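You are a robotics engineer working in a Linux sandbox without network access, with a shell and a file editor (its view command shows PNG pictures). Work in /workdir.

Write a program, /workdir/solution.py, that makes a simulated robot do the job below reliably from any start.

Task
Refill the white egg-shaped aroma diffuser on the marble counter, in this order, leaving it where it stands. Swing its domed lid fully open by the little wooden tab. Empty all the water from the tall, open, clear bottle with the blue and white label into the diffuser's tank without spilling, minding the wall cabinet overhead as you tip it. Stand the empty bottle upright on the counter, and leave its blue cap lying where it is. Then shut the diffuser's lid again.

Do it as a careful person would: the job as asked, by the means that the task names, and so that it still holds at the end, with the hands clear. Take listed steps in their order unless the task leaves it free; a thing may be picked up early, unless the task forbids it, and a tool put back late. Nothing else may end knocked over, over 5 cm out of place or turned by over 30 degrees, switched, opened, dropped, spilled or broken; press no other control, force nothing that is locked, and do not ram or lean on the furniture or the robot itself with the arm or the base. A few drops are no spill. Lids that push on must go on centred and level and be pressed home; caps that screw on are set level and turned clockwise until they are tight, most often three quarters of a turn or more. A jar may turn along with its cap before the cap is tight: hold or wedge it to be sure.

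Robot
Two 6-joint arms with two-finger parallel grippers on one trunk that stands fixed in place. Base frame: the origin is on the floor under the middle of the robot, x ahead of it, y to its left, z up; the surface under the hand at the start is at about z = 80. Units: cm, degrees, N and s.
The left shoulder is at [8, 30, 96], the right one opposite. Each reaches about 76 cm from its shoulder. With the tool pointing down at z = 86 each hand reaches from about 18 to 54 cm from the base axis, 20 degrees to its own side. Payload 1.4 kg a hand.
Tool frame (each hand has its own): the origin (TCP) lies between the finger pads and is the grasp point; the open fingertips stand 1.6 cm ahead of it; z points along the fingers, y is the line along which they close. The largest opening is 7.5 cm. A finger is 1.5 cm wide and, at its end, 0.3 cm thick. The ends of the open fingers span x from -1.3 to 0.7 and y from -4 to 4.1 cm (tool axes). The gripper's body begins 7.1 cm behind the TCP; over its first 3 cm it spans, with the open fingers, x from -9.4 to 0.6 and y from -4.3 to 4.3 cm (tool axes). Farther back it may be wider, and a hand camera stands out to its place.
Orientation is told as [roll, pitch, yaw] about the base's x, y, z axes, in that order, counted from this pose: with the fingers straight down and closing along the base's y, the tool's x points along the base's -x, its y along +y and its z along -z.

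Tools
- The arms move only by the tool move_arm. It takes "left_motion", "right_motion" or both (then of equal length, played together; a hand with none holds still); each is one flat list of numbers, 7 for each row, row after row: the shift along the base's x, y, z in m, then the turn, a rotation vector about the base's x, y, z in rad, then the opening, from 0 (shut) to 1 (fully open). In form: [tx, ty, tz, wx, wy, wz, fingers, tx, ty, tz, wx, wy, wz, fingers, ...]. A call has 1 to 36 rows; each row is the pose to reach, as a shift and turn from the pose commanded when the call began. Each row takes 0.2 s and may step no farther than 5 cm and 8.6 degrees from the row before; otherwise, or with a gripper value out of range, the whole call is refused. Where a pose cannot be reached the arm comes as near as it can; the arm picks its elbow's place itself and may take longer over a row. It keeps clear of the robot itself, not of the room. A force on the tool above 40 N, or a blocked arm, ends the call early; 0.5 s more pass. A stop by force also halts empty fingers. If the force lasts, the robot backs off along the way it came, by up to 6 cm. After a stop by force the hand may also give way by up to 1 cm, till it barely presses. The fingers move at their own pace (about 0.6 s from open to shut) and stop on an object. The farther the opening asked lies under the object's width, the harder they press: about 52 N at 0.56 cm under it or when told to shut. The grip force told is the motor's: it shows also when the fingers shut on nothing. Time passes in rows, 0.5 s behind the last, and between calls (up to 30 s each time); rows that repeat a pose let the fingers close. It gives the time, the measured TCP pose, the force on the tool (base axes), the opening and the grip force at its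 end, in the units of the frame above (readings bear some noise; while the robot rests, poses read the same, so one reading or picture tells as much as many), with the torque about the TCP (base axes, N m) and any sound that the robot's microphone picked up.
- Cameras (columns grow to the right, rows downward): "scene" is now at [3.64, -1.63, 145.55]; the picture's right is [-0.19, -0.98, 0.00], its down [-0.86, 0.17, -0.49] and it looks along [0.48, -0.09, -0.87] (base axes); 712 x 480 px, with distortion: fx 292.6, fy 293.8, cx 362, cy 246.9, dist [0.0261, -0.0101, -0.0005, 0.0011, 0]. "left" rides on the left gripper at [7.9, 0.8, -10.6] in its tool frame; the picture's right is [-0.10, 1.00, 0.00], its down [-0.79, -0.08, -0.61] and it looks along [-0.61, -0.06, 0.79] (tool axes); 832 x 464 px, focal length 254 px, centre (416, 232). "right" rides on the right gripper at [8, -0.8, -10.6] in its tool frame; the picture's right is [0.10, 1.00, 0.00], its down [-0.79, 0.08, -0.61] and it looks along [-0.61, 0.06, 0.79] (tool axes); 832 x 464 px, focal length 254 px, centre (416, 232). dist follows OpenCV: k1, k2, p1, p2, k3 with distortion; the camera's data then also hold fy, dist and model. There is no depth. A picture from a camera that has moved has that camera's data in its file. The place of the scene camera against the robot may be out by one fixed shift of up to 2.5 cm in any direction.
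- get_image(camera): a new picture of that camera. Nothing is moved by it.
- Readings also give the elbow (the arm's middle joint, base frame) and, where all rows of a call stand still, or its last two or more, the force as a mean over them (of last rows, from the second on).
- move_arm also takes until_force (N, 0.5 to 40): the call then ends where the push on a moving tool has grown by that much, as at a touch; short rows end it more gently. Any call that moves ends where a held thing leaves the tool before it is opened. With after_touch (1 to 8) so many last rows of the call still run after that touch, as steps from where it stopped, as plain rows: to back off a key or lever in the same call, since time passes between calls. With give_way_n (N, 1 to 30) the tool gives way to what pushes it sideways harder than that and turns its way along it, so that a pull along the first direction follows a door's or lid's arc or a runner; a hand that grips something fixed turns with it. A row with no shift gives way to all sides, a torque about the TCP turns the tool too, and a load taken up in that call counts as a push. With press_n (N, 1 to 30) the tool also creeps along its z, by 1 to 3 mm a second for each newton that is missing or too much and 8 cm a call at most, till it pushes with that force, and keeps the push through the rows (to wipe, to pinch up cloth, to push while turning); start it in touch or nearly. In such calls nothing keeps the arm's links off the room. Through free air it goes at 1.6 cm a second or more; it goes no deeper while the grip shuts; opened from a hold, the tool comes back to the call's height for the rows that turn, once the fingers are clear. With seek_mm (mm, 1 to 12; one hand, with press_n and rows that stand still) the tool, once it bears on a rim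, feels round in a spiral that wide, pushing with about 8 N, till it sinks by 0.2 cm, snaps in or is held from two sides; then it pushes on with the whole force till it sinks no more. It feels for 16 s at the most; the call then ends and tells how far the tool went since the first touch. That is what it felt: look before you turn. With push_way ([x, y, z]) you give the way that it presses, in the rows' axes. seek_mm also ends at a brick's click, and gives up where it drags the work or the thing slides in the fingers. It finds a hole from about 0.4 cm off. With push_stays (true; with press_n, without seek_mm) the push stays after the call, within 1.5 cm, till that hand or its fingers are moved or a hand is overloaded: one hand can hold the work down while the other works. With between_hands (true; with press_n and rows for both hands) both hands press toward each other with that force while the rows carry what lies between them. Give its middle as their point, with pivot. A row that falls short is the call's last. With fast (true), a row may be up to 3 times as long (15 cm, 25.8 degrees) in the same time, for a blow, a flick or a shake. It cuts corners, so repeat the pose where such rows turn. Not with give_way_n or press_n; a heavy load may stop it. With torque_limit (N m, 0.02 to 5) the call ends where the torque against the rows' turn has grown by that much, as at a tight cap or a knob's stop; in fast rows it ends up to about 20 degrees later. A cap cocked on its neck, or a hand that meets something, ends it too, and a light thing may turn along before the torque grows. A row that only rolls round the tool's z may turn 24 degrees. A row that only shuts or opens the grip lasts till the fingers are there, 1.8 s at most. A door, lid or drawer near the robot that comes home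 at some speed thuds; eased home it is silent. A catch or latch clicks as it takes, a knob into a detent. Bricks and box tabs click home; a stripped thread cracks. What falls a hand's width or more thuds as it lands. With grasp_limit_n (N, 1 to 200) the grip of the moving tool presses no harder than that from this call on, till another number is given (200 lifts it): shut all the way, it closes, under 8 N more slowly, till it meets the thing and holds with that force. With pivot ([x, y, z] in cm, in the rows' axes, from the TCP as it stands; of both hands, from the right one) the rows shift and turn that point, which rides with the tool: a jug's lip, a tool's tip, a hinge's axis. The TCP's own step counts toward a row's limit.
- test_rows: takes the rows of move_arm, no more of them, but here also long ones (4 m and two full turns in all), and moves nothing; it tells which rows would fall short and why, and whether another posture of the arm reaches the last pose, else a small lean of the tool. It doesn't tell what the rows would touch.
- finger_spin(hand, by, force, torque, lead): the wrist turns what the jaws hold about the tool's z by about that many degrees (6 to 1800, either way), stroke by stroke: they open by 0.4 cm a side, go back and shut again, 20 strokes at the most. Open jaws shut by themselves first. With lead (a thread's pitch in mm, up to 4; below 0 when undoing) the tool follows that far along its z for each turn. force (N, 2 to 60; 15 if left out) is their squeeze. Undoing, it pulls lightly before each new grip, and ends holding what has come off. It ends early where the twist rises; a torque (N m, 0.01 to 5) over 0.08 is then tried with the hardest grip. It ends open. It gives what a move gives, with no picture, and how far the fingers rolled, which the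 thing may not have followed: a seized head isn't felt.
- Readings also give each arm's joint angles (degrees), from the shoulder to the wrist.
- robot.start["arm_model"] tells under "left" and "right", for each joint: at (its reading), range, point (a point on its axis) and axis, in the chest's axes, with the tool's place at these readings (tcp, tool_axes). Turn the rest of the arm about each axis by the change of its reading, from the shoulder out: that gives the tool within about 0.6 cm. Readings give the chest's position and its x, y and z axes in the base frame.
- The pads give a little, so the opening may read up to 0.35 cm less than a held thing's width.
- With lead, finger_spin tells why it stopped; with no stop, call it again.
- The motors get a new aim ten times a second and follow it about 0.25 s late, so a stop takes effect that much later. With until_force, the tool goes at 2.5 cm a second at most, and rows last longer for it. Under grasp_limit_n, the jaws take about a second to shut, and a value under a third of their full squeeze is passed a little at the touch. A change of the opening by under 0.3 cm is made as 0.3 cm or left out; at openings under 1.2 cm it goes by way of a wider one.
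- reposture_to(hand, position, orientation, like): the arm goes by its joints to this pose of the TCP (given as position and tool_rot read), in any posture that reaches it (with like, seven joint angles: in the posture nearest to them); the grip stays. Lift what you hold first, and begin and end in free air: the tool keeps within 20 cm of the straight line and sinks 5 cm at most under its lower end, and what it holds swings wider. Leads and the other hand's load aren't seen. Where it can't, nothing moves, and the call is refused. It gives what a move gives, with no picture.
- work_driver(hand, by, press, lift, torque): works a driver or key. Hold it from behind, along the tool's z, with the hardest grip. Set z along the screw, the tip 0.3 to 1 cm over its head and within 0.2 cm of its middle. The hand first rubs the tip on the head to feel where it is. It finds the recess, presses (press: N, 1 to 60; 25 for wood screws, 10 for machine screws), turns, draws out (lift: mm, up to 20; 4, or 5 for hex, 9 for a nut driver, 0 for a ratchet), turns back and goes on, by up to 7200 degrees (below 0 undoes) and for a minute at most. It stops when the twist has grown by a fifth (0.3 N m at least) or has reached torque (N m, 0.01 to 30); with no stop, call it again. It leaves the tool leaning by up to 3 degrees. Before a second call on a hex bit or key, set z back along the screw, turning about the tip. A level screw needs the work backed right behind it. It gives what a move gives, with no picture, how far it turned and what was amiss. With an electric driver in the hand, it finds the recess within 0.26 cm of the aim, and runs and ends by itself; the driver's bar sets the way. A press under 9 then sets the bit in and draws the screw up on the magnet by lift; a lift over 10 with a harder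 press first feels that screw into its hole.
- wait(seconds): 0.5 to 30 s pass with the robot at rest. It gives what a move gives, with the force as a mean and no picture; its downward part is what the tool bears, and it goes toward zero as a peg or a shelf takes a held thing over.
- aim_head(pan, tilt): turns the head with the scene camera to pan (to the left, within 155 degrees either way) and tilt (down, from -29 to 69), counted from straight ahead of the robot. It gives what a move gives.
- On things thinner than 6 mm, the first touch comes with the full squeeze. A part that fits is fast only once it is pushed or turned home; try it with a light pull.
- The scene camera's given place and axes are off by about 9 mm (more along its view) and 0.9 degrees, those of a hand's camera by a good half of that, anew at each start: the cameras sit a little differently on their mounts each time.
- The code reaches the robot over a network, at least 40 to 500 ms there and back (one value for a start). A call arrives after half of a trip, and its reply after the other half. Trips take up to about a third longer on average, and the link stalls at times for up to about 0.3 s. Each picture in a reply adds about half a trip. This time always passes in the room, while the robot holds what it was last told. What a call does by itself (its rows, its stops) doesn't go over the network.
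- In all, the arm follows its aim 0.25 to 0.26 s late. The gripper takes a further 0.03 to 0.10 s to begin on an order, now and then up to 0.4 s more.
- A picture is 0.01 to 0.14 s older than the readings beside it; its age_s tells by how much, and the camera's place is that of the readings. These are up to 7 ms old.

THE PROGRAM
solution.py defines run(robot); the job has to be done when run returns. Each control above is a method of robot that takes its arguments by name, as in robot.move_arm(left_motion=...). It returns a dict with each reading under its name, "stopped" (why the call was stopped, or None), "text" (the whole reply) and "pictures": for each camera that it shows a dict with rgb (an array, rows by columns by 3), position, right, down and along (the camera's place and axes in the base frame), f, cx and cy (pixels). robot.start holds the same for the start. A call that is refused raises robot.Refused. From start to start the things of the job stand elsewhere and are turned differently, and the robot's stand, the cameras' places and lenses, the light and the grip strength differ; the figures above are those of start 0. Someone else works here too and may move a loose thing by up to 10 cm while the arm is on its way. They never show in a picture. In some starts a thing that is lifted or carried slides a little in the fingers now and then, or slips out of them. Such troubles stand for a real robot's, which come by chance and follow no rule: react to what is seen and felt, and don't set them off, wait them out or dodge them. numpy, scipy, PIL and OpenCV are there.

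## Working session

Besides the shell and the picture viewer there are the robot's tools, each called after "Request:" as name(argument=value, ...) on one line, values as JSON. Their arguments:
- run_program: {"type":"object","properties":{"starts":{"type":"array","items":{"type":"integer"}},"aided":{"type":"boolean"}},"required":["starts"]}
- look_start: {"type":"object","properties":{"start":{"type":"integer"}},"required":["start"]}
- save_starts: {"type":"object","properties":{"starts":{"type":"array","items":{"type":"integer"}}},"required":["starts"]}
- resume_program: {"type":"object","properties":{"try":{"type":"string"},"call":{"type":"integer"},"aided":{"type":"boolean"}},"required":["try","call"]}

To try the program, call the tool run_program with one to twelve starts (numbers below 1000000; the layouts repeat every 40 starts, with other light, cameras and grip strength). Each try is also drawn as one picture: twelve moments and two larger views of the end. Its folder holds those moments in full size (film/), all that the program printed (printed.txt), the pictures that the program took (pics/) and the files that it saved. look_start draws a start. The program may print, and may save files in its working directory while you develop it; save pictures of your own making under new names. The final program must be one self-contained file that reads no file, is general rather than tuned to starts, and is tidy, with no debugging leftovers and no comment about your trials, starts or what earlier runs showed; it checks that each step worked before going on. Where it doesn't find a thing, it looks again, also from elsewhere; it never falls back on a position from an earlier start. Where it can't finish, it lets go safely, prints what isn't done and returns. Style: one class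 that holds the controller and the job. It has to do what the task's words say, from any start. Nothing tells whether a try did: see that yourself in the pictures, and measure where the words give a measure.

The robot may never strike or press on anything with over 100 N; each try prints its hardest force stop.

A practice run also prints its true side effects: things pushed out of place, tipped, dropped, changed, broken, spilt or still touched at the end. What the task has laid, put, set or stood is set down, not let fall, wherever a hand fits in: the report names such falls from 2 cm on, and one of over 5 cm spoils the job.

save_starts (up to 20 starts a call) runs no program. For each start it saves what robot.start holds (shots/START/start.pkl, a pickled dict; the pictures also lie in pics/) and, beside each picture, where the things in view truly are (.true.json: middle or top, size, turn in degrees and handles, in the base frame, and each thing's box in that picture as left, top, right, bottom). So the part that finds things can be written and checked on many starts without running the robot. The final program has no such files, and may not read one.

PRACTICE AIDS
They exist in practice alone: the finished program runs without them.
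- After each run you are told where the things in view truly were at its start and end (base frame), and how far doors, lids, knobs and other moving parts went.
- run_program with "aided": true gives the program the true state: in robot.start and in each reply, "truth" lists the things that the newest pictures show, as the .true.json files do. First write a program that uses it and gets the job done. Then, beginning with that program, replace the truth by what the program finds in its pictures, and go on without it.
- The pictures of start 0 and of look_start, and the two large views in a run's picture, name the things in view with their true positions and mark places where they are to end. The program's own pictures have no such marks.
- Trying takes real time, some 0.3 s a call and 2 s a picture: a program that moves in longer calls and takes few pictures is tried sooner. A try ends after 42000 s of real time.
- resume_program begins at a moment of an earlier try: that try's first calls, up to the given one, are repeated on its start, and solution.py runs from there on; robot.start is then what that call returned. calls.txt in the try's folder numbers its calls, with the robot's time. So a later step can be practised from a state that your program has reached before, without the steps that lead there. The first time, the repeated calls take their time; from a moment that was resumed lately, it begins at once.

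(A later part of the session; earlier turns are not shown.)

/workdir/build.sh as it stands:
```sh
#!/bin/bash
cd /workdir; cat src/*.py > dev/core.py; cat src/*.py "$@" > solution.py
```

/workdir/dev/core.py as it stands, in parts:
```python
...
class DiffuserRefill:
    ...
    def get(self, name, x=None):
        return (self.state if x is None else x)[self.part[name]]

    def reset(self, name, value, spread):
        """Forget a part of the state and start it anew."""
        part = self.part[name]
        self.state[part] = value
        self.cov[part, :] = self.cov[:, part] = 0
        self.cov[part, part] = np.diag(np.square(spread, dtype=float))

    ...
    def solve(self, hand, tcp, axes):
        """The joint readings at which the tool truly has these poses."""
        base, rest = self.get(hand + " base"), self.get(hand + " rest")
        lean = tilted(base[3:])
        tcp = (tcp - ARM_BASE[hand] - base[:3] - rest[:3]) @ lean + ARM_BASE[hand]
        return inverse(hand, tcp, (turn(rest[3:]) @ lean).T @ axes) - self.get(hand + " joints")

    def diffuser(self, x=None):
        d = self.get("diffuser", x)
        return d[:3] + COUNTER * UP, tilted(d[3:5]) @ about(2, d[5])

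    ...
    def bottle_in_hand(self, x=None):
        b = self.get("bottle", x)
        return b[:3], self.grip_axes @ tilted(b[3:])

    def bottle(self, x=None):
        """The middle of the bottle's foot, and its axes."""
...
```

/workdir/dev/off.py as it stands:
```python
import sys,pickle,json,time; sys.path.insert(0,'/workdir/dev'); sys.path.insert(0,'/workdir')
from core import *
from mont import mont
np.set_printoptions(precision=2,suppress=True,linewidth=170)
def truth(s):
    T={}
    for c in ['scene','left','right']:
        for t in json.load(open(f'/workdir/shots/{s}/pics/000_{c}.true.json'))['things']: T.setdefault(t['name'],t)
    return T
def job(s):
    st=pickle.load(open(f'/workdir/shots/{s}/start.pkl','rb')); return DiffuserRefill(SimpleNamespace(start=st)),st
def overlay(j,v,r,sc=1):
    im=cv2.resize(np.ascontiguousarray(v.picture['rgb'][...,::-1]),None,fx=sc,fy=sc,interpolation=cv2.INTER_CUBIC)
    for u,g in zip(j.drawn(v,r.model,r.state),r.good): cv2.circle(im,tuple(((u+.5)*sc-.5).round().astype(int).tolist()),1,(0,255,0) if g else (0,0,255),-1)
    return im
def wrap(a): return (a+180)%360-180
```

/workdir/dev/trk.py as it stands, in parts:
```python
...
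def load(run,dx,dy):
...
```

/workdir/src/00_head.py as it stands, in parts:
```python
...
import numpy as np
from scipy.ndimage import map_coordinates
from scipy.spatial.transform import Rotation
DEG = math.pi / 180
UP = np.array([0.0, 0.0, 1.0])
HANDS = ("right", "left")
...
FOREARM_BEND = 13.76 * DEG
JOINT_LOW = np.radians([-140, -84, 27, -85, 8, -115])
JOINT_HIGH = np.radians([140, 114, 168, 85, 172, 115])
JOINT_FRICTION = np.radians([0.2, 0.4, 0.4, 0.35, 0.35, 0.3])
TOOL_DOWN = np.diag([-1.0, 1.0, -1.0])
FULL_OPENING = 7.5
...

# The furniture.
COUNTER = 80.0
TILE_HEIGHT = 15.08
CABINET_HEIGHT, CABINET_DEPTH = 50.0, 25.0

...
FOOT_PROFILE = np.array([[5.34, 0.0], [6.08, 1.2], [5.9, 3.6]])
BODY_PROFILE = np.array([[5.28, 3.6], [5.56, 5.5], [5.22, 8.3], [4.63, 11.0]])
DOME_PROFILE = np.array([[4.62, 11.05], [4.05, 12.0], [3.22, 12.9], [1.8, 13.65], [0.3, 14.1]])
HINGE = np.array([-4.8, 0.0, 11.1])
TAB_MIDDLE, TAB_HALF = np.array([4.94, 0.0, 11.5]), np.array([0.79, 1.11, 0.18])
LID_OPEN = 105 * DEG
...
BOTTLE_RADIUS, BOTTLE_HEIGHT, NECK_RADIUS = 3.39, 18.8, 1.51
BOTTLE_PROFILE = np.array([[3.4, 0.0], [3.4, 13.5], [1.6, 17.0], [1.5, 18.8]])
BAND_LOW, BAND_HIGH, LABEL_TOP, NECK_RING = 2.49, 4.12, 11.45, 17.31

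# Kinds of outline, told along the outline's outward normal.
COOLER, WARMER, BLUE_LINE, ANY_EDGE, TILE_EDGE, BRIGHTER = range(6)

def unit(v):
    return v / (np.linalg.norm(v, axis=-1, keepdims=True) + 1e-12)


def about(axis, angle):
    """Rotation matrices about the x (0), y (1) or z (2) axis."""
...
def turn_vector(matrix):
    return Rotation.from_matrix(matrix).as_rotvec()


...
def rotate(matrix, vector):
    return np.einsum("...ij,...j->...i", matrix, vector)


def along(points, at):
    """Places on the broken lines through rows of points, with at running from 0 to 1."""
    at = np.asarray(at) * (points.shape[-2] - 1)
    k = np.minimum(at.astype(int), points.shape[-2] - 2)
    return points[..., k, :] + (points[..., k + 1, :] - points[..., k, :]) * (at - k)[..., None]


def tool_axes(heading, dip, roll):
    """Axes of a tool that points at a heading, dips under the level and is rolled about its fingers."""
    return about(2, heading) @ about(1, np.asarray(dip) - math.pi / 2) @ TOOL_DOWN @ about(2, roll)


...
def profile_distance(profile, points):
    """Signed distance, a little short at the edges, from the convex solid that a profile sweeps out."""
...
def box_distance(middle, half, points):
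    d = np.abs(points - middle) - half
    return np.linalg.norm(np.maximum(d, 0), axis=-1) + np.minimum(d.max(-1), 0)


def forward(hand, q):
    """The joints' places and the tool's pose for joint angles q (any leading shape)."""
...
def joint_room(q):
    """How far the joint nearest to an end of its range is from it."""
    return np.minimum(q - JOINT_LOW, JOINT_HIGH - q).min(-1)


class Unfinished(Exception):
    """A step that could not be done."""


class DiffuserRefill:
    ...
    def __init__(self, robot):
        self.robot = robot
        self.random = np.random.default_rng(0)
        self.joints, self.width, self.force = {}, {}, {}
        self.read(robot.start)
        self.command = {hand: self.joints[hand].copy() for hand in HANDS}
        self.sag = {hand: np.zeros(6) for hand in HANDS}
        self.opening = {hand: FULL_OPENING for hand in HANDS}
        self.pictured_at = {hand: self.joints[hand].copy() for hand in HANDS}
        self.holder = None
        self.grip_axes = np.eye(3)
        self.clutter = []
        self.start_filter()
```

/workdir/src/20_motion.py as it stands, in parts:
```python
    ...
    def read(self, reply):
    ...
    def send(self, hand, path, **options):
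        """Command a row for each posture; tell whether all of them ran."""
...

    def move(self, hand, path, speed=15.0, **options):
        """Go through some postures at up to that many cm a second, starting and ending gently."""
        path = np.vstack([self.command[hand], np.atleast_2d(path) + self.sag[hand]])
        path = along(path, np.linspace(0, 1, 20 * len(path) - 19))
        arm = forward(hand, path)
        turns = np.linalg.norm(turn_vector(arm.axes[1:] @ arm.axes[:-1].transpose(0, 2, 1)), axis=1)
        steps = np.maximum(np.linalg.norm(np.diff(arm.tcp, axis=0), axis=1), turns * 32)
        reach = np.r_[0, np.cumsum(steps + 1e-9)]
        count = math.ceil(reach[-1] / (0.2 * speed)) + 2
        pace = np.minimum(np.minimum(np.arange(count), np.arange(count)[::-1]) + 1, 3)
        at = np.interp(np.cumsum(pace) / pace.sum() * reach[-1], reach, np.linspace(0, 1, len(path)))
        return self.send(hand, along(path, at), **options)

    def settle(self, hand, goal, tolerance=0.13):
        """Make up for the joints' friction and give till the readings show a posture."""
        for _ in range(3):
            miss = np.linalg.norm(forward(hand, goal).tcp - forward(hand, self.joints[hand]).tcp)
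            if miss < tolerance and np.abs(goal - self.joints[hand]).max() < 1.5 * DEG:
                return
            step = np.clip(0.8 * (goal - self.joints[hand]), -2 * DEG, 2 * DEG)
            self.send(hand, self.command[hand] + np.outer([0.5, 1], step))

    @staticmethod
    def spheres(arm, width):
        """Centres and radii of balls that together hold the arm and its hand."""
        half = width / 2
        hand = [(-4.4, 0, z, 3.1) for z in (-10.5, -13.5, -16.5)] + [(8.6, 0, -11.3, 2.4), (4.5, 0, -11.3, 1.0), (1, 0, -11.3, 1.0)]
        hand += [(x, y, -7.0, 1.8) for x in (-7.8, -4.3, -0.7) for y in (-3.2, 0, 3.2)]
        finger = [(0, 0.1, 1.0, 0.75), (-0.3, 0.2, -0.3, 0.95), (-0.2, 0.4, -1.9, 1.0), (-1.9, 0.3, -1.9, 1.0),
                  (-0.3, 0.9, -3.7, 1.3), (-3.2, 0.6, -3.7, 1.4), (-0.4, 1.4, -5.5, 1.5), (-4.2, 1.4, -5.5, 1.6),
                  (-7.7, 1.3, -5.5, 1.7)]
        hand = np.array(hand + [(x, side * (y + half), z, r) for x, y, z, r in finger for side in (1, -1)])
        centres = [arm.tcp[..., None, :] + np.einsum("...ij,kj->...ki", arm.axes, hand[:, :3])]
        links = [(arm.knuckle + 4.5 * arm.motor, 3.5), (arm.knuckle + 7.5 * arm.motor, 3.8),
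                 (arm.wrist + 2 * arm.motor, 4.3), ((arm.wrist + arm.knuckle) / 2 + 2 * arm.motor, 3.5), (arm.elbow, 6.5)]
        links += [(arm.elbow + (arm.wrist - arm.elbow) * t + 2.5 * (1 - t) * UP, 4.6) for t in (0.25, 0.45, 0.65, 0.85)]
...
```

View /workdir/v/a.png

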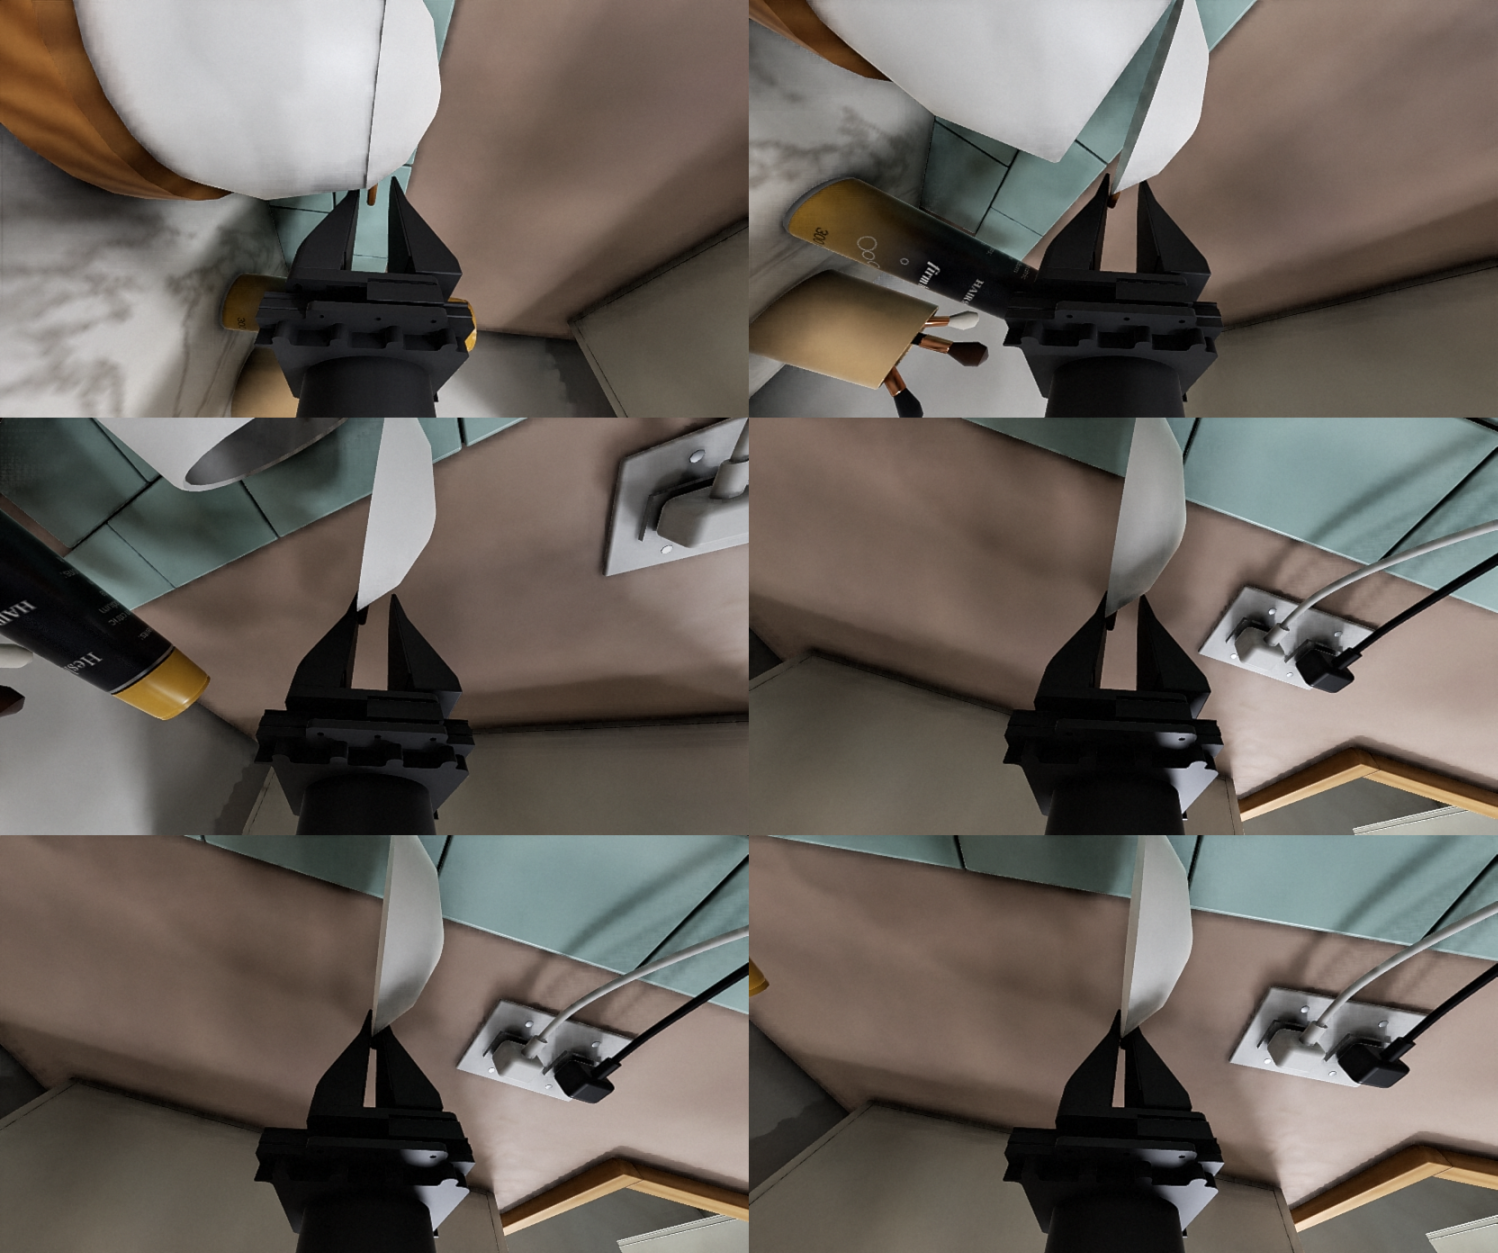

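View /workdir/runs/009_start7/film.png

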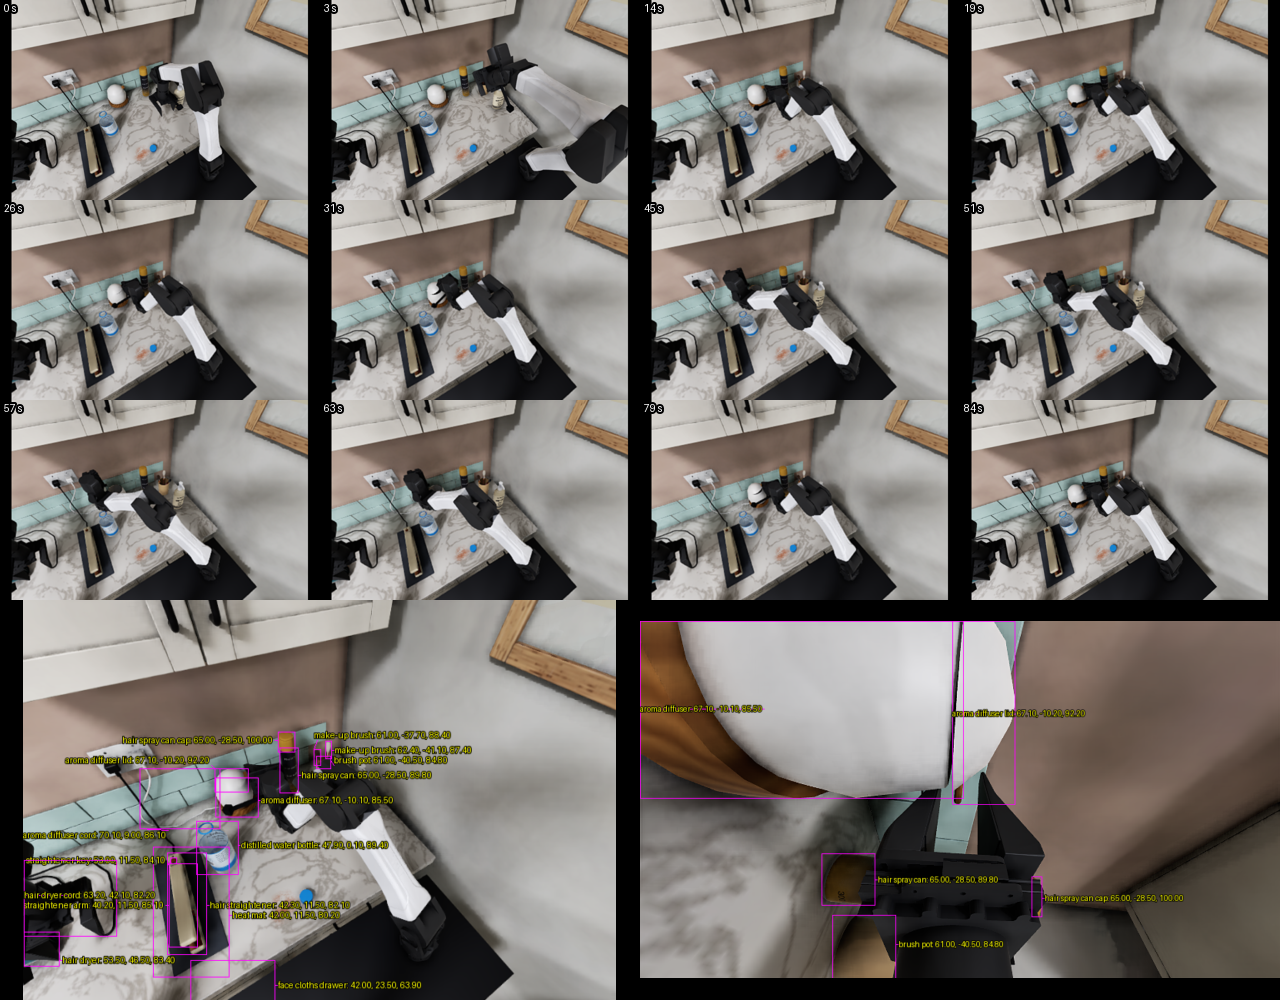

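```bash
cd /workdir
python3 - <<'E'
s=open('/workdir/src/00_head.py').read()
s=s.replace("from scipy.ndimage import map_coordinates","from scipy.ndimage import distance_transform_edt, grey_erosion, map_coordinates")
s=s.replace("JOINT_FRICTION = np.radians([0.2, 0.4, 0.4, 0.35, 0.35, 0.3])","JOINT_FRICTION = np.radians([0.28, 0.72, 0.58, 0.42, 0.3, 0.38])\nREST = np.radians([8, -26, 135, 32, 90, 0])")
s=s.replace("JOINT_LOW = np.radians([-140, -84, 27, -85, 8, -115])\nJOINT_HIGH = np.radians([140, 114, 168, 85, 172, 115])","JOINT_LOW = np.radians([-140, -84, 24, -86, 8, -116])\nJOINT_HIGH = np.radians([140, 114, 166, 86, 172, 116])")
s=s.replace("[[4.62, 11.05], [4.05, 12.0], [3.22, 12.9], [1.8, 13.65], [0.3, 14.1]]","[[4.62, 11.05], [3.25, 12.9], [1.8, 13.65], [0.3, 14.1]]")
s=s.replace('''
# The furniture.
COUNTER = 80.0
''','''# Points on the ends of the shut fingers.
FINGERTIP = np.array([0.0, 0.0, 1.6])
FINGERTIP_POINTS = np.array([[0.6 - share * (1.3 + 0.7 * back), side * (0.26 + 0.145 * back), 1.6 - back]
                             for back in (0, 0.25, 0.5, 0.8, 1.1, 1.5, 1.9, 2.4, 3.0, 3.8)
                             for share in (0, 0.3, 0.65, 1) for side in (1, -1)])
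# Balls (x, y, z, radius) that hold a finger and the rest of the hand; the first of them are the fingers' ends.
FINGER_BALLS = np.array([[-0.45, 0.13, 1.35, 0.3], [0.35, 0.13, 1.35, 0.3], [-1.3, 0.2, 0, 0.45], [0.3, 0.2, 0, 0.45],
                         [-2.3, 0.35, -1.5, 0.6], [0.2, 0.35, -1.5, 0.6], [-3.3, 0.6, -3.2, 0.9], [-0.1, 0.7, -3.2, 1.0],
                         [-0.4, 1.3, -5.2, 1.4], [-4.2, 1.3, -5.0, 1.4], [-7.7, 1.2, -5.3, 1.5]])
TIP_BALLS = 14
HAND_BALLS = np.array([[x, y, -7.2, 1.8] for x in (-7.8, -4.3, -0.7) for y in (-3.2, 0, 3.2)]
                      + [[-4.4, 0, z, 3.1] for z in (-10.5, -13.5, -16.5)]
                      + [[8.6, 0, -11.3, 2.4], [4.5, 0, -11.3, 1.0], [1, 0, -11.3, 1.0]])

# The furniture, and the centimetre grid on which the things that stand about are mapped.
COUNTER, COUNTER_DEPTH = 80.0, 55.0
MAP_CORNER, MAP_SIZE = np.array([15.0, -62.0, COUNTER]), (72, 112, 40)
''')
s=s.replace('''BAND_LOW, BAND_HIGH''','''BOTTLE_BALLS = np.array([[0, 0, z, r] for z, r in ((2.4, 3.8), (5.5, 3.7), (8.5, 3.7), (11.5, 3.7), (15, 2.7), (17.6, 1.8))])
BAND_LOW, BAND_HIGH''',1)
s=s.replace('''
# Kinds of outline''','''# Ways to hold it: the tool's dip and the height of the grip.
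GRIPS = ((13 * DEG, 10.0), (22 * DEG, 10.3), (32 * DEG, 11.8))
# The pour: tilt, then how far the lip stays short of the tank's middle and over its rim.
POUR = np.array([[0, 11, 12], [15, 8.5, 10.8], [30, 5.5, 8.7], [44, 2.8, 6.2], [56, 1.5, 4.2], [68, 1.2, 3.0],
                 [80, 1.2, 2.3], [92, 1.1, 2.0], [104, 0.9, 2.0], [115, 0.6, 2.0], [125, 0.4, 2.0]]) * [DEG, 1, 1]

# Kinds of outline''')
s=s.replace('''class Unfinished''','''def shortfall(value, wanted):
    """A cost that grows as a margin is used up, and is unbearable once it is gone."""
    return 4 * np.maximum(1 - value / wanted, 0) ** 2 + 1000 * (value < 0)


def cheapest_path(layers, toll):
    """The cheapest way through layers of costs on a grid, by one cell a layer at most; toll is by axis."""
    offsets = np.indices((3,) * len(toll)) - 1
    fees = np.tensordot(toll, np.abs(offsets), 1)
    totals = [layers[0]]
    for layer in layers[1:]:
        totals.append(layer + grey_erosion(totals[-1], structure=-fees, mode="nearest"))
    cells = [np.array(np.unravel_index(np.argmin(totals[-1]), layers[0].shape))]
    for total in totals[-2::-1]:
        near = np.clip(cells[-1] + offsets.reshape(len(toll), -1).T, 0, np.array(total.shape) - 1)
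        cells.append(near[np.argmin(total[tuple(near.T)] + fees.ravel())])
    return np.array(cells[::-1]), totals[-1].min() / len(layers)


def grid(*axes):
    return np.stack(np.meshgrid(*axes, indexing="ij"), -1)


class Unfinished''')
s=s.replace("        self.clutter = []\n","        self.clutter = np.full(MAP_SIZE, 50.0)\n        self.side_wall = -45.0\n")
open('/workdir/src/00_head.py','w').write(s)

s=open('/workdir/src/20_motion.py').read()
a=s.index('    def move(self'); 
s=s[:a]+'''    def move(self, hand, path, speed=15.0, **options):
        """Go through some postures at up to that many cm a second, leading each joint by its friction."""
        path = np.vstack([self.joints[hand], path])
        path = along(path, np.linspace(0, 1, 20 * len(path) - 19))
        arm = forward(hand, path)
        turns = np.linalg.norm(turn_vector(arm.axes[1:] @ arm.axes[:-1].transpose(0, 2, 1)), axis=1)
        steps = np.maximum(np.linalg.norm(np.diff(arm.tcp, axis=0), axis=1), turns * 28)
        reach = np.r_[0, np.cumsum(steps + 1e-9)]
        count = math.ceil(reach[-1] / (0.2 * speed)) + 2
        pace = np.minimum(np.minimum(np.arange(count), np.arange(count)[::-1]) + 1, 3)
        rows = along(path, np.interp(np.cumsum(pace) / pace.sum() * reach[-1], reach, np.linspace(0, 1, len(path))))
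        lead = self.command[hand] - self.sag[hand] - path[0]
        for row, step in zip(rows, np.diff(rows, axis=0, prepend=path[:1])):
            lead = np.clip(lead + 4 * step, -JOINT_FRICTION, JOINT_FRICTION)
            row += self.sag[hand] + lead
        return self.send(hand, rows, **options)

    def settle(self, hand, goal, tolerance=0.15):
        """Correct a hand in free air till its readings show a posture."""
        for _ in range(3):
            miss = np.linalg.norm(forward(hand, goal).tcp - forward(hand, self.joints[hand]).tcp)
            if miss < tolerance and np.abs(goal - self.joints[hand]).max() < 1.5 * DEG:
                return
            self.note_sag(hand)
            self.move(hand, goal, 4.0)

    def note_sag(self, hand):
        """Put what friction can't explain of the joints' lag down to the load."""
        lag = self.command[hand] - self.joints[hand]
        self.sag[hand] = np.clip(self.sag[hand], lag - JOINT_FRICTION, lag + JOINT_FRICTION)

    def grip(self, hand, opening, **options):
        self.opening[hand] = opening
        self.send(hand, np.tile(self.command[hand], (2, 1)), **options)
'''
open('/workdir/src/20_motion.py','w').write(s)
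E
cat > src/30_plan.py <<'E'

    # ------------------------------------------------------------------ clearance

    @staticmethod
    def spheres(arm, width, held=None):
        """Centres and radii of balls that together hold the arm, its hand and a bottle in it."""
        finger = FINGER_BALLS + [0, width / 2, 0, 0]
        balls = np.vstack([np.stack([finger, finger * [1, -1, 1, 1]], 1).reshape(-1, 4), HAND_BALLS])
        if held is not None:
            balls = np.vstack([balls, np.column_stack([held[0] + BOTTLE_BALLS[:, :3] @ held[1].T, BOTTLE_BALLS[:, 3]])])
        links = [(arm.knuckle + 4.5 * arm.motor, 3.5), (arm.knuckle + 7.5 * arm.motor, 3.8), (arm.elbow, 6.5),
                 (arm.wrist + 2 * arm.motor, 4.3), ((arm.wrist + arm.knuckle) / 2 + 2 * arm.motor, 3.5)]
        links += [(arm.elbow + (arm.wrist - arm.elbow) * t + 2.5 * (1 - t) * UP, 4.6) for t in (0.25, 0.45, 0.65, 0.85)]
        centres = [arm.tcp[..., None, :] + balls[:, :3] @ np.swapaxes(arm.axes, -1, -2),
                   np.stack([centre for centre, _ in links], -2)]
        return np.concatenate(centres, -2), np.r_[balls[:, 3], [radius for _, radius in links]]

    def from_clutter(self, points):
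        cells = np.moveaxis(points - MAP_CORNER, -1, 0)
        return map_coordinates(self.clutter, cells, order=1, mode="nearest")

    def from_diffuser(self, points, angle=None):
        (origin, axes), (lid_origin, lid_axes) = self.diffuser(), self.lid(angle=angle)
        body, lid = (points - origin) @ axes, (points - lid_origin) @ lid_axes
        return np.minimum.reduce([profile_distance(FOOT_PROFILE, body), profile_distance(BODY_PROFILE, body),
                                  profile_distance(DOME_PROFILE, lid), box_distance(TAB_MIDDLE, TAB_HALF, lid)])

    def gaps(self, hand, q, width=None, held=None, bottle=True, swinging=None, angle=None):
        """How clear the arm is of everything in each of these postures.

        held is the pose in the hand of a bottle yet to be taken; bottle=False leaves the standing bottle out;
        swinging is the lid's angle while the fingertips work at it; angle is that of a lid they must clear.
        """
        held = self.bottle_in_hand() if held is None and self.holder == hand else held
        centres, radii = self.spheres(self.arm(hand, q), self.opening[hand] if width is None else width, held)
        wall, tips = self.get("wall")[0], np.arange(len(radii)) < TIP_BALLS
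        other = self.arm(*next((name, self.joints[name]) for name in HANDS if name != hand))
        cabinet = np.array([wall, 0, COUNTER + CABINET_HEIGHT + 40]), np.array([CABINET_DEPTH + 1, 90, 41])
        distances = [centres[..., 2] - COUNTER + 0.8, centres[..., 1] - self.side_wall,
                     wall - centres[..., 0] + np.where(tips, 1.5, -1.5), box_distance(*cabinet, centres),
                     box_distance(np.array([0, 0, 80]), np.array([11, 36, 20]), centres), self.from_clutter(centres),
                     np.linalg.norm(centres - (other.knuckle + other.tcp) / 2, axis=-1) - 13]
        if swinging is None:
            distances.append(self.from_diffuser(centres, angle))
        else:
            distances.append(self.from_diffuser(centres, swinging) + 0.6 + 9 * tips)
        if bottle and held is None:
            foot, axes = self.bottle()
            distances.append(profile_distance(BOTTLE_PROFILE, (centres - foot) @ axes))
        return (np.minimum.reduce(distances) - radii).min(-1)

    def strain(self, hand, q, **case):
        """The cost of postures: how near they come to things and to the ends of the joints."""
        cost = shortfall(joint_room(q), 6 * DEG)
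        able = cost < 1000
        cost[able] += shortfall(self.gaps(hand, q[able], **case) - 0.5, 2.0)
        return cost

    def route(self, hand, start, goal, spread, postures=lambda q: q):
        """Postures from start to goal, by way of two points chosen for a short and clear path."""
        ends = np.array([start, goal])
        floor = min(0.8, self.gaps(hand, postures(ends)).min() - 0.3)
        for attempt in range(4):
            vias, width = along(ends, [1 / 3, 2 / 3]), np.array([spread, spread]) * (1 + 0.4 * attempt)
            for turn_of_search in range(9):
                tries = vias + width * self.random.normal(size=(200, 2, len(start)))
                tries[0] = vias
                lines = np.concatenate([np.tile(ends[:1], (200, 1, 1)), tries, np.tile(ends[1:], (200, 1, 1))], 1)
                q = postures(along(lines, np.linspace(0, 1, 31)))
                arm, gaps, room = forward(hand, q), self.gaps(hand, q), joint_room(q)
                steps = sum(np.linalg.norm(np.diff(p, axis=1), axis=-1) for p in (arm.tcp, arm.knuckle, 8 * q))
                worry = 1 + np.maximum(3 - gaps, 0) ** 2 + 60 * np.maximum(floor + 0.4 - gaps, 0) + 600 * np.maximum(DEG - room, 0)
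                order = np.argsort(((steps + 1) * np.maximum(worry[:, 1:], worry[:, :-1])).sum(1))
                vias, width = tries[order[0]], 0.3 * width + 0.6 * tries[order[:15]].std(0)
                if turn_of_search == 0 and order[0] == 0 and gaps[0].min() > 3:
                    break
            q = postures(along(lines[order[0]], np.linspace(0, 1, 61)))
            if self.gaps(hand, q).min() > floor and joint_room(q).min() > min(0, joint_room(q[[0, -1]]).min() - 0.001):
                return q
        raise Trouble(f"no clear way for the {hand} arm")

    # ------------------------------------------------------------------ planning for the lid

    def on_tab(self, axes, angle, way):
        """For each set of tool axes, the TCP at which the shut fingertips bear on the tab, and how doubtful that is.

        way is 1 for the tab's underside and -1 for its top.
        """
        origin, lid_axes = self.lid(angle=angle)
        points = (FINGERTIP_POINTS - FINGERTIP) @ np.swapaxes(lid_axes.T @ axes, -1, -2)
        tip = np.tile(TAB_MIDDLE, (len(points), 1))

        def top(slack):
            outside = np.maximum(points[..., 0] + tip[:, :1] - TAB_MIDDLE[0] - TAB_HALF[0], np.abs(points[..., 1]) - TAB_HALF[1])
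            return (way * points[..., 2] - 3 * np.maximum(outside - slack, 0)).max(1)

        for _ in range(4):
            tip[:, 2] = TAB_MIDDLE[2] - way * (TAB_HALF[2] + top(0))
            placed = points + tip[:, None]
            gap = profile_distance(DOME_PROFILE, placed - 0.0).min(1)
            if angle < 20 * DEG:
                below = (placed - HINGE) @ about(1, -angle).T + HINGE
                gap = np.minimum(gap, profile_distance(BODY_PROFILE, below).min(1))
            tip[:, 0] = np.clip(tip[:, 0] + 0.3 - gap, 5.15, 7.0)
        doubt = top(0.3) - top(-0.3) + 3 * np.maximum(0.2 - gap, 0)
        return origin + tip @ lid_axes.T - axes @ FINGERTIP, doubt

    def plan_swing(self, start, end, bottle=True):
        """The hand, and its turn at each of the lid's angles, that best push the tab from start to end."""
        way, plans = np.sign(end - start), []
        angles = np.linspace(start, end, math.ceil(abs(end - start) / (10.6 * DEG)) + 1)
        turns = np.radians(grid(np.arange(-72, 89, 8), np.arange(-16, 65, 8), np.arange(-108, 109, 12)))
        axes = tool_axes(*turns.reshape(-1, 3).T)
        for hand in HANDS:
            layers = np.full((len(angles), len(axes)), 2000.0)
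            for layer, angle in zip(layers, angles):
                origin, lid_axes = self.lid(angle=angle)
                rough = self.solve(hand, origin + lid_axes @ (TAB_MIDDLE + [0.4, 0, -0.5 * way]) - axes @ FINGERTIP, axes)
                able = (joint_room(rough) > -3 * DEG) & (way * axes[:, :, 2] @ lid_axes[:, 2] > -0.8)
                if able.any():
                    tcp, doubt = self.on_tab(axes[able], angle, way)
                    layer[able] = 6 * doubt ** 2 + 1000 * (doubt > 1.4) + self.strain(
                        hand, self.solve(hand, tcp, axes[able]), width=0, swinging=angle, bottle=bottle)
            layers[0] *= 3
            cells, cost = cheapest_path(layers.reshape((-1,) + turns.shape[:-1]), [0.15, 0.15, 0.08])
            plans.append(SimpleNamespace(hand=hand, way=way, angles=angles, turns=turns[tuple(cells.T)], cost=cost))
        return min(plans, key=lambda plan: plan.cost)

    def swing_postures(self, plan, angles, lead=0.0):
        """The postures of a swing at these angles of the lid, with the fingertips that far ahead of the touch."""
        postures = []
        for angle in angles:
            at = np.clip((angle - plan.angles[0]) / (plan.angles[-1] - plan.angles[0]), 0, 1)
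            axes = tool_axes(*along(plan.turns, [at]).T)
            tcp = self.on_tab(axes, angle, plan.way)[0] + lead * plan.way * self.lid(angle=angle)[1][:, 2]
            postures.append(self.solve(plan.hand, tcp, axes)[0])
        return np.array(postures)

    def way_out(self, hand, q, angle):
        """Postures along the straight line on which the fingertips best leave the lid."""
        arm, lengths = self.arm(hand, q), np.linspace(0, 5, 8)
        directions = unit(self.random.normal(size=(400, 3)))
        postures = self.solve(hand, arm.tcp + directions[:, None] * lengths[:, None], arm.axes)
        gaps = np.minimum(self.gaps(hand, postures, angle=angle), joint_room(postures) / (2 * DEG))
        return postures[np.argmax((gaps - 0.3 * lengths)[:, 1:].min(1) + 0.15 * gaps[:, -1])]

    # ------------------------------------------------------------------ planning for the bottle

    @staticmethod
    def held_by(grip):
        """The bottle's foot and axes in the hand that has taken it in one of the GRIPS."""
        axes = tool_axes(0, grip[0], 0).T
        return axes @ [0, 0, -grip[1]], axes

    def holding(self, hand, held, foot, axes):
        """The postures that give a held bottle these poses."""
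        tool = axes @ held[1].T
        return self.solve(hand, foot - rotate(tool, held[0]), tool)

    def standing_costs(self, hand, held, places):
        """For each place on the counter, the cost and heading of the best way to take or leave the bottle there."""
        headings = np.radians(np.arange(-100, 101, 8))
        axes, feet = about(2, headings), np.column_stack([places, np.full(len(places), COUNTER)])[:, None]
        cost = sum(self.strain(hand, self.holding(hand, held, feet + shift, axes), width=FULL_OPENING, bottle=False)
                   for shift in (0, -3.5 * axes[..., 0], APPROACH[0] * axes[..., 0] + APPROACH[1] * UP, 5 * UP))
        cost += 0.5 * (self.holding(hand, held, feet, axes)[..., 4] - math.pi / 2) ** 2
        return cost.min(1), headings[cost.argmin(1)]

    def pour_postures(self, hand, held, stages, choices):
        """Postures at rows of POUR, for choices of heading, way of tipping from it, and extra height."""
        tilt, short, height = np.moveaxis(stages, -1, 0)
        heading, side, extra = np.moveaxis(choices, -1, 0)
        toward = about(2, heading + side)
        tipped = toward @ about(1, tilt)
        origin, axes = self.diffuser()
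        lip = origin + axes @ (BODY_PROFILE[-1, 1] * UP) + (height + extra)[..., None] * UP - short[..., None] * toward[..., 0]
        return self.holding(hand, held, lip - tipped @ [NECK_RADIUS - 0.3, 0, BOTTLE_HEIGHT], tipped @ about(2, -side))

    def plan_pour(self, hand, held):
        """The best way for this hand to tip the bottle over the open tank."""
        plans = []
        for sign in (1, -1):
            choices = grid(np.radians(np.arange(-80, 91, 10)), sign * np.radians(np.arange(50, 141, 10)), [0, 1, 2.2, 4, 6.5])
            layers = np.array([self.strain(hand, self.pour_postures(hand, held, stage, choices), width=2 * BOTTLE_RADIUS,
                                           held=held, angle=LID_OPEN) + choices[..., 2] * (0.9 if stage[0] > 1 else 0.1)
                               for stage in POUR])
            cells, cost = cheapest_path(layers, [0.2, 0.2, 0.1])
            plans.append(SimpleNamespace(choices=choices[tuple(cells.T)], cost=cost))
        return min(plans, key=lambda plan: plan.cost)
E
python3 - <<'E'
s=open('/workdir/src/00_head.py').read()
s=s.replace('''class Unfinished(Exception):
    """A step that could not be done."""''','''class Trouble(Exception):
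    """Something did not go as planned."""''')
s=s.replace('''# The pour: tilt''','''APPROACH = (-7.0, 1.5)
# The pour: tilt''').replace("# Ways to hold it: the tool's dip and the height of the grip.","# Ways to hold it (the tool's dip, the height of the grip), and from how far ahead and above the hand comes.")
open('/workdir/src/00_head.py','w').write(s)
E
cat >> dev/off.py <<'E'
def ideal(s):
    "a job whose state is the truth, with the clutter from the truth"
    from scipy.ndimage import distance_transform_edt as edt
    j,st=job(s); T=truth(s); D=T['aroma diffuser']; B=T['distilled water bottle']
    m=np.array(T['heat mat']['centre'][:2])-[47,6.5]
    j.reset('diffuser',[*D['centre'][:2],0,0,0,(D['yaw']-90)*DEG],[1]*6); j.reset('bottle',[*B['centre'][:2],0,0,0],[1]*5); j.reset('wall',80+m[0],[1]); j.side_wall=-54+m[1]
    P=grid(*[np.arange(n) for n in MAP_SIZE])+MAP_CORNER-[m[0],m[1],80]; occ=np.zeros(MAP_SIZE,bool)
    for x,y,r,h in ((50,-46.5,3.6,21.5),(70,-33.5,2.8,22.5),(66,-45.5,4.6,17),(33,-20,2,2),(58.5,41.5,11,10)): occ|=(np.hypot(P[...,0]-x,P[...,1]-y)<=r)&(P[...,2]<=h)
    occ|=(np.abs(P[...,0]-47)<=15)&(np.abs(P[...,1]-6.5)<=6)&(P[...,2]<=1); occ|=(np.abs(P[...,0]-47)<=14)&(np.abs(P[...,1]-6.5)<=2.5)&(P[...,2]<=8)
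    j.clutter=edt(~occ)-0.3
    for h in HANDS: j.joints[h]=REST.copy()
    return j,T
E
cat > dev/p1.py <<'E'
from off import *
print(forward('right',REST).tcp)
for s in map(int,sys.argv[1:]):
    j,T=ideal(s); t0=time.time(); out='%2d D%s tab %4d B%s '%(s,j.get('diffuser')[:2].round(),wrap(j.get('diffuser')[5]/DEG),j.get('bottle')[:2].round())
    for a,b in ((0,LID_OPEN),(LID_OPEN,0)):
        p=j.plan_swing(a,b,False); pb=j.plan_swing(a,b,True) if a==0 else p
        d=[j.on_tab(tool_axes(*t[None].T),an,p.way)[1][0] for t,an in zip(p.turns,p.angles)]
        out+='| %s %.1f (%s %.1f) d0 %.2f dmax %.2f %s>%s '%(p.hand[0],p.cost,pb.hand[0],pb.cost,d[0],max(d),(p.turns[0]/DEG).round().astype(int),(p.turns[-1]/DEG).round().astype(int))
    print(out,'%.0fs'%(time.time()-t0),flush=True)
E
./build.sh && (python3 dev/p1.py $(seq 0 19) > /tmp/a.txt & python3 dev/p1.py $(seq 20 39) > /tmp/b.txt; wait; cat /tmp/a.txt /tmp/b.txt)
```

```text
[ 32.97 -26.21  95.99]
 0 D[ 54. -24.] tab -127 B[56. -8.] | r 0.1 (r 0.1) d0 0.17 dmax 0.17 [24  8 84]>[24 16 96] | r 0.0 (r 0.0) d0 0.05 dmax 0.05 [-48  24 -24]>[-48  24 -24]  4s
 1 D[ 69. -16.] tab   66 B[ 47. -14.] | r 0.5 (r 0.5) d0 0.29 dmax 0.29 [-24  16 -96]>[-16  32 -84] | r 0.0 (r 0.0) d0 0.05 dmax 0.05 [-8 40 60]>[-8 40 60]  2s
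 2 D[ 56. -16.] tab  113 B[ 32. -11.] | l 0.1 (l 0.1) d0 0.15 dmax 0.15 [-48   8  96]>[-48   8  96] | r 0.0 (r 0.0) d0 0.06 dmax 0.06 [40 40 24]>[40 40 24]  4s
 3 D[ 49. -13.] tab -149 B[36.  1.] | r 0.1 (r 0.1) d0 0.14 dmax 0.17 [ 48   8 108]>[48  8 96] | l 0.0 (l 0.0) d0 0.03 dmax 0.03 [-72  24 -36]>[-64  24 -36]  4s
 4 D[67. -9.] tab  118 B[ 40. -12.] | r 0.1 (l 0.2) d0 0.16 dmax 0.16 [-16   8  96]>[-40   0  84] | r 0.0 (r 0.0) d0 0.04 dmax 0.04 [40 24 36]>[32 24 36]  3s
 5 D[ 69. -11.] tab  -68 B[ 53. -15.] | r 0.4 (r 0.6) d0 0.27 dmax 0.27 [24 24 96]>[16 32 96] | r 0.0 (r 0.0) d0 0.04 dmax 0.04 [  8  32 -48]>[  8  32 -48]  2s
 6 D[ 61. -10.] tab   77 B[44. -4.] | l 0.1 (l 0.1) d0 0.17 dmax 0.17 [-72   8 -96]>[-72  -8 -96] | r 0.0 (r 0.0) d0 0.05 dmax 0.05 [ 0 32 48]>[ 0 32 48]  4s
 7 D[ 68. -10.] tab  -96 B[48.  0.] | r 0.3 (r 0.3) d0 0.14 dmax 0.22 [ 16   8 -84]>[ 32  24 -84] | r 0.0 (r 0.0) d0 0.04 dmax 0.04 [ -8  16 -60]>[ -8  24 -48]  3s
 8 D[60. -7.] tab -172 B[ 41. -15.] | l 0.1 (l 0.1) d0 0.04 dmax 0.11 [-8 -8 84]>[ -8 -16  60] | l 1.0 (l 1.0) d0 0.24 dmax 0.24 [-72  -8   0]>[-72   8 -36]  4s
[ 32.97 -26.21  95.99]
20 D[67. -8.] tab -102 B[52. -8.] | r 0.1 (r 0.1) d0 0.04 dmax 0.10 [64 -8 84]>[64 -8 48] | l 0.0 (l 0.0) d0 0.04 dmax 0.04 [-24  24 -36]>[-16  24 -36]  3s
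21 D[64. -8.] tab -128 B[41. -8.] | r 0.1 (r 0.1) d0 0.07 dmax 0.14 [ 32   0 -96]>[ 32   8 -96] | l 0.0 (l 0.0) d0 0.03 dmax 0.03 [-48  16 -24]>[-48  24 -24]  3s
22 D[ 65. -13.] tab  165 B[ 38. -12.] | r 0.1 (r 0.1) d0 0.08 dmax 0.08 [  0   0 -96]>[  0   0 -48] | r 1.1 (r 1.1) d0 0.46 dmax 0.46 [48  8 48]>[64  8 48]  3s
23 D[ 56. -10.] tab  -90 B[40. -6.] | r 0.1 (r 0.1) d0 0.09 dmax 0.16 [48  0 84]>[56  0 96] | r 0.0 (r 0.0) d0 0.06 dmax 0.06 [ -8  24 -48]>[ -8  24 -48]  4s
24 D[ 64. -11.] tab  -40 B[ 43. -18.] | r 1.1 (r 1.1) d0 0.36 dmax 0.36 [32 16 72]>[48 32 96] | r 0.0 (r 0.0) d0 0.05 dmax 0.05 [ 32  40 -24]>[ 32  40 -24]  3s
25 D[ 62. -15.] tab  -59 B[ 44. -14.] | r 1.8 (r 1.9) d0 0.33 dmax 0.34 [ 8 16 84]>[24 32 24] | r 0.0 (r 0.0) d0 0.05 dmax 0.05 [ 16  40 -60]>[ 16  40 -60]  3s
26 D[ 48. -16.] tab -170 B[46. -4.] | r 0.1 (r 0.1) d0 0.14 dmax 0.14 [  -8    8 -108]>[ -8   8 -96] | l 0.1 (l 0.1) d0 0.17 dmax 0.17 [ -72   24 -108]>[-72  24 -48]  4s
27 D[ 59. -18.] tab   11 B[ 30. -10.] | l 2.1 (l 2.1) d0 0.31 dmax 0.39 [-48  16 -72]>[-56   8 -24] | r 0.0 (r 0.0) d0 0.00 dmax 0.02 [-32  56  60]>[-32  56  60]  3s
28 D[67. -8.] tab   73 B[ 35. -15.] | l 0.2 (l 0.2) d0 0.15 dmax 0.15 [-48   8  72]>[-56   0  72] | r 0.0 (r 0.0) d0 0.04 dmax 0.05 [ 0 40 60]>[ 0 40 60]  3s
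29 D[67. -7.] tab  -82 B[ 43. -16.] | r 0.3 (r 0.3) d0 0.22 dmax 0.27 [ 8 24 96]>[ 8 40 96] | r 0.0 (r 0.0) d0 0.06 dmax 0.06 [  0  24 -48]>[  0  24 -48]  3s
30 D[ 54. -20.] tab -110 B[39. -8.] | r 0.1 (r 0.1) d0 0.17 dmax 0.17 [32  8 84]>[32  0 96] | r 0.0 (r 0.0) d0 0.06 dmax 0.06 [-32  32 -48]>[-32  32 -48]  4s
31 D[61. -9.] tab -172 B[ 37. -12.] | l 0.1 (l 0.1) d0 0.00 dmax 0.18 [-16  -8  96]>[-16 -16  96] | l 1.4 (l 1.4) d0 0.23 dmax 0.30 [-64  -8 -12]>[-72   8 -12]  3s
32 D[ 60. -16.] tab -180 B[34. -8.] | r 0.1 (r 0.1) d0 0.07 dmax 0.16 [-16   0 -96]>[-16   0 -96] | r 1.1 (r 1.1) d0 0.04 dmax 0.91 [ 32  40 -96]>[ 40  48 -60]  4s
33 D[ 63. -10.] tab   13 B[ 40. -14.] | l 2.0 (l 2.0) d0 0.28 dmax 0.31 [-48  16 -84]>[-64  24 -48] | l 0.1 (l 0.1) d0 0.01 dmax 0.15 [-64  24  60]>[-64  24  60]  3s
34 D[64. -9.] tab  158 B[ 46. -13.] | r 0.1 (l 0.2) d0 0.07 dmax 0.16 [ -8   0 108]>[-8  0 96] | r 0.3 (r 0.3) d0 0.25 dmax 0.25 [56  8 48]>[64  8 48]  3s
35 D[ 68. -11.] tab  134 B[ 36. -14.] | r 0.1 (r 0.1) d0 0.00 dmax 0.15 [-16  -8 -96]>[-16  -8 -96] | r 0.8 (r 0.8) d0 0.28 dmax 0.28 [24 16 12]>[32 24  0]  3s
36 D[ 67. -10.] tab  -98 B[ 39. -11.] | r 0.1 (r 0.1) d0 0.00 dmax 0.15 [48 -8 96]>[48 -8 96] | l 0.0 (l 0.0) d0 0.05 dmax 0.05 [ -8   8 -48]>[  0   8 -48]  3s
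37 D[ 63. -11.] tab -169 B[37. -9.] | l 0.0 (r 0.1) d0 0.00 dmax 0.18 [  0  -8 -96]>[  0 -16 -96] | l 2.2 (l 2.2) d0 0.65 dmax 0.65 [-40  -8   0]>[-64   8 -24]  3s
38 D[ 59. -13.] tab   55 B[ 36. -12.] | l 0.2 (l 0.2) d0 0.17 dmax 0.17 [-72   8 -96]>[ -72    0 -108] | r 0.0 (r 0.0) d0 0.02 dmax 0.02 [-8 48 48]>[-8 48 48]  4s
39 D[55. -9.] tab  -76 B[43.  4.] | r 0.2 (r 0.2) d0 0.14 dmax 0.14 [ 48   8 -96]>[ 56   8 -72] | r 0.0 (r 0.0) d0 0.06 dmax 0.06 [  0  40 -60]>[  0  40 -60]  4sTraceback (most recent call last):
  File "/workdir/dev/p1.py", line 4, in <module>
    j,T=ideal(s); t0=time.time(); out='%2d D%s tab %4d B%s '%(s,j.get('diffuser')[:2].round(),wrap(j.get('diffuser')[5]/DEG),j.get('bottle')[:2].round())
        ~~~~~^^^
  File "/workdir/dev/off.py", line 21, in ideal
    m=np.array(T['heat mat']['centre'][:2])-[47,6.5]
               ~^^^^^^^^^^^^
KeyError: 'heat mat'
```

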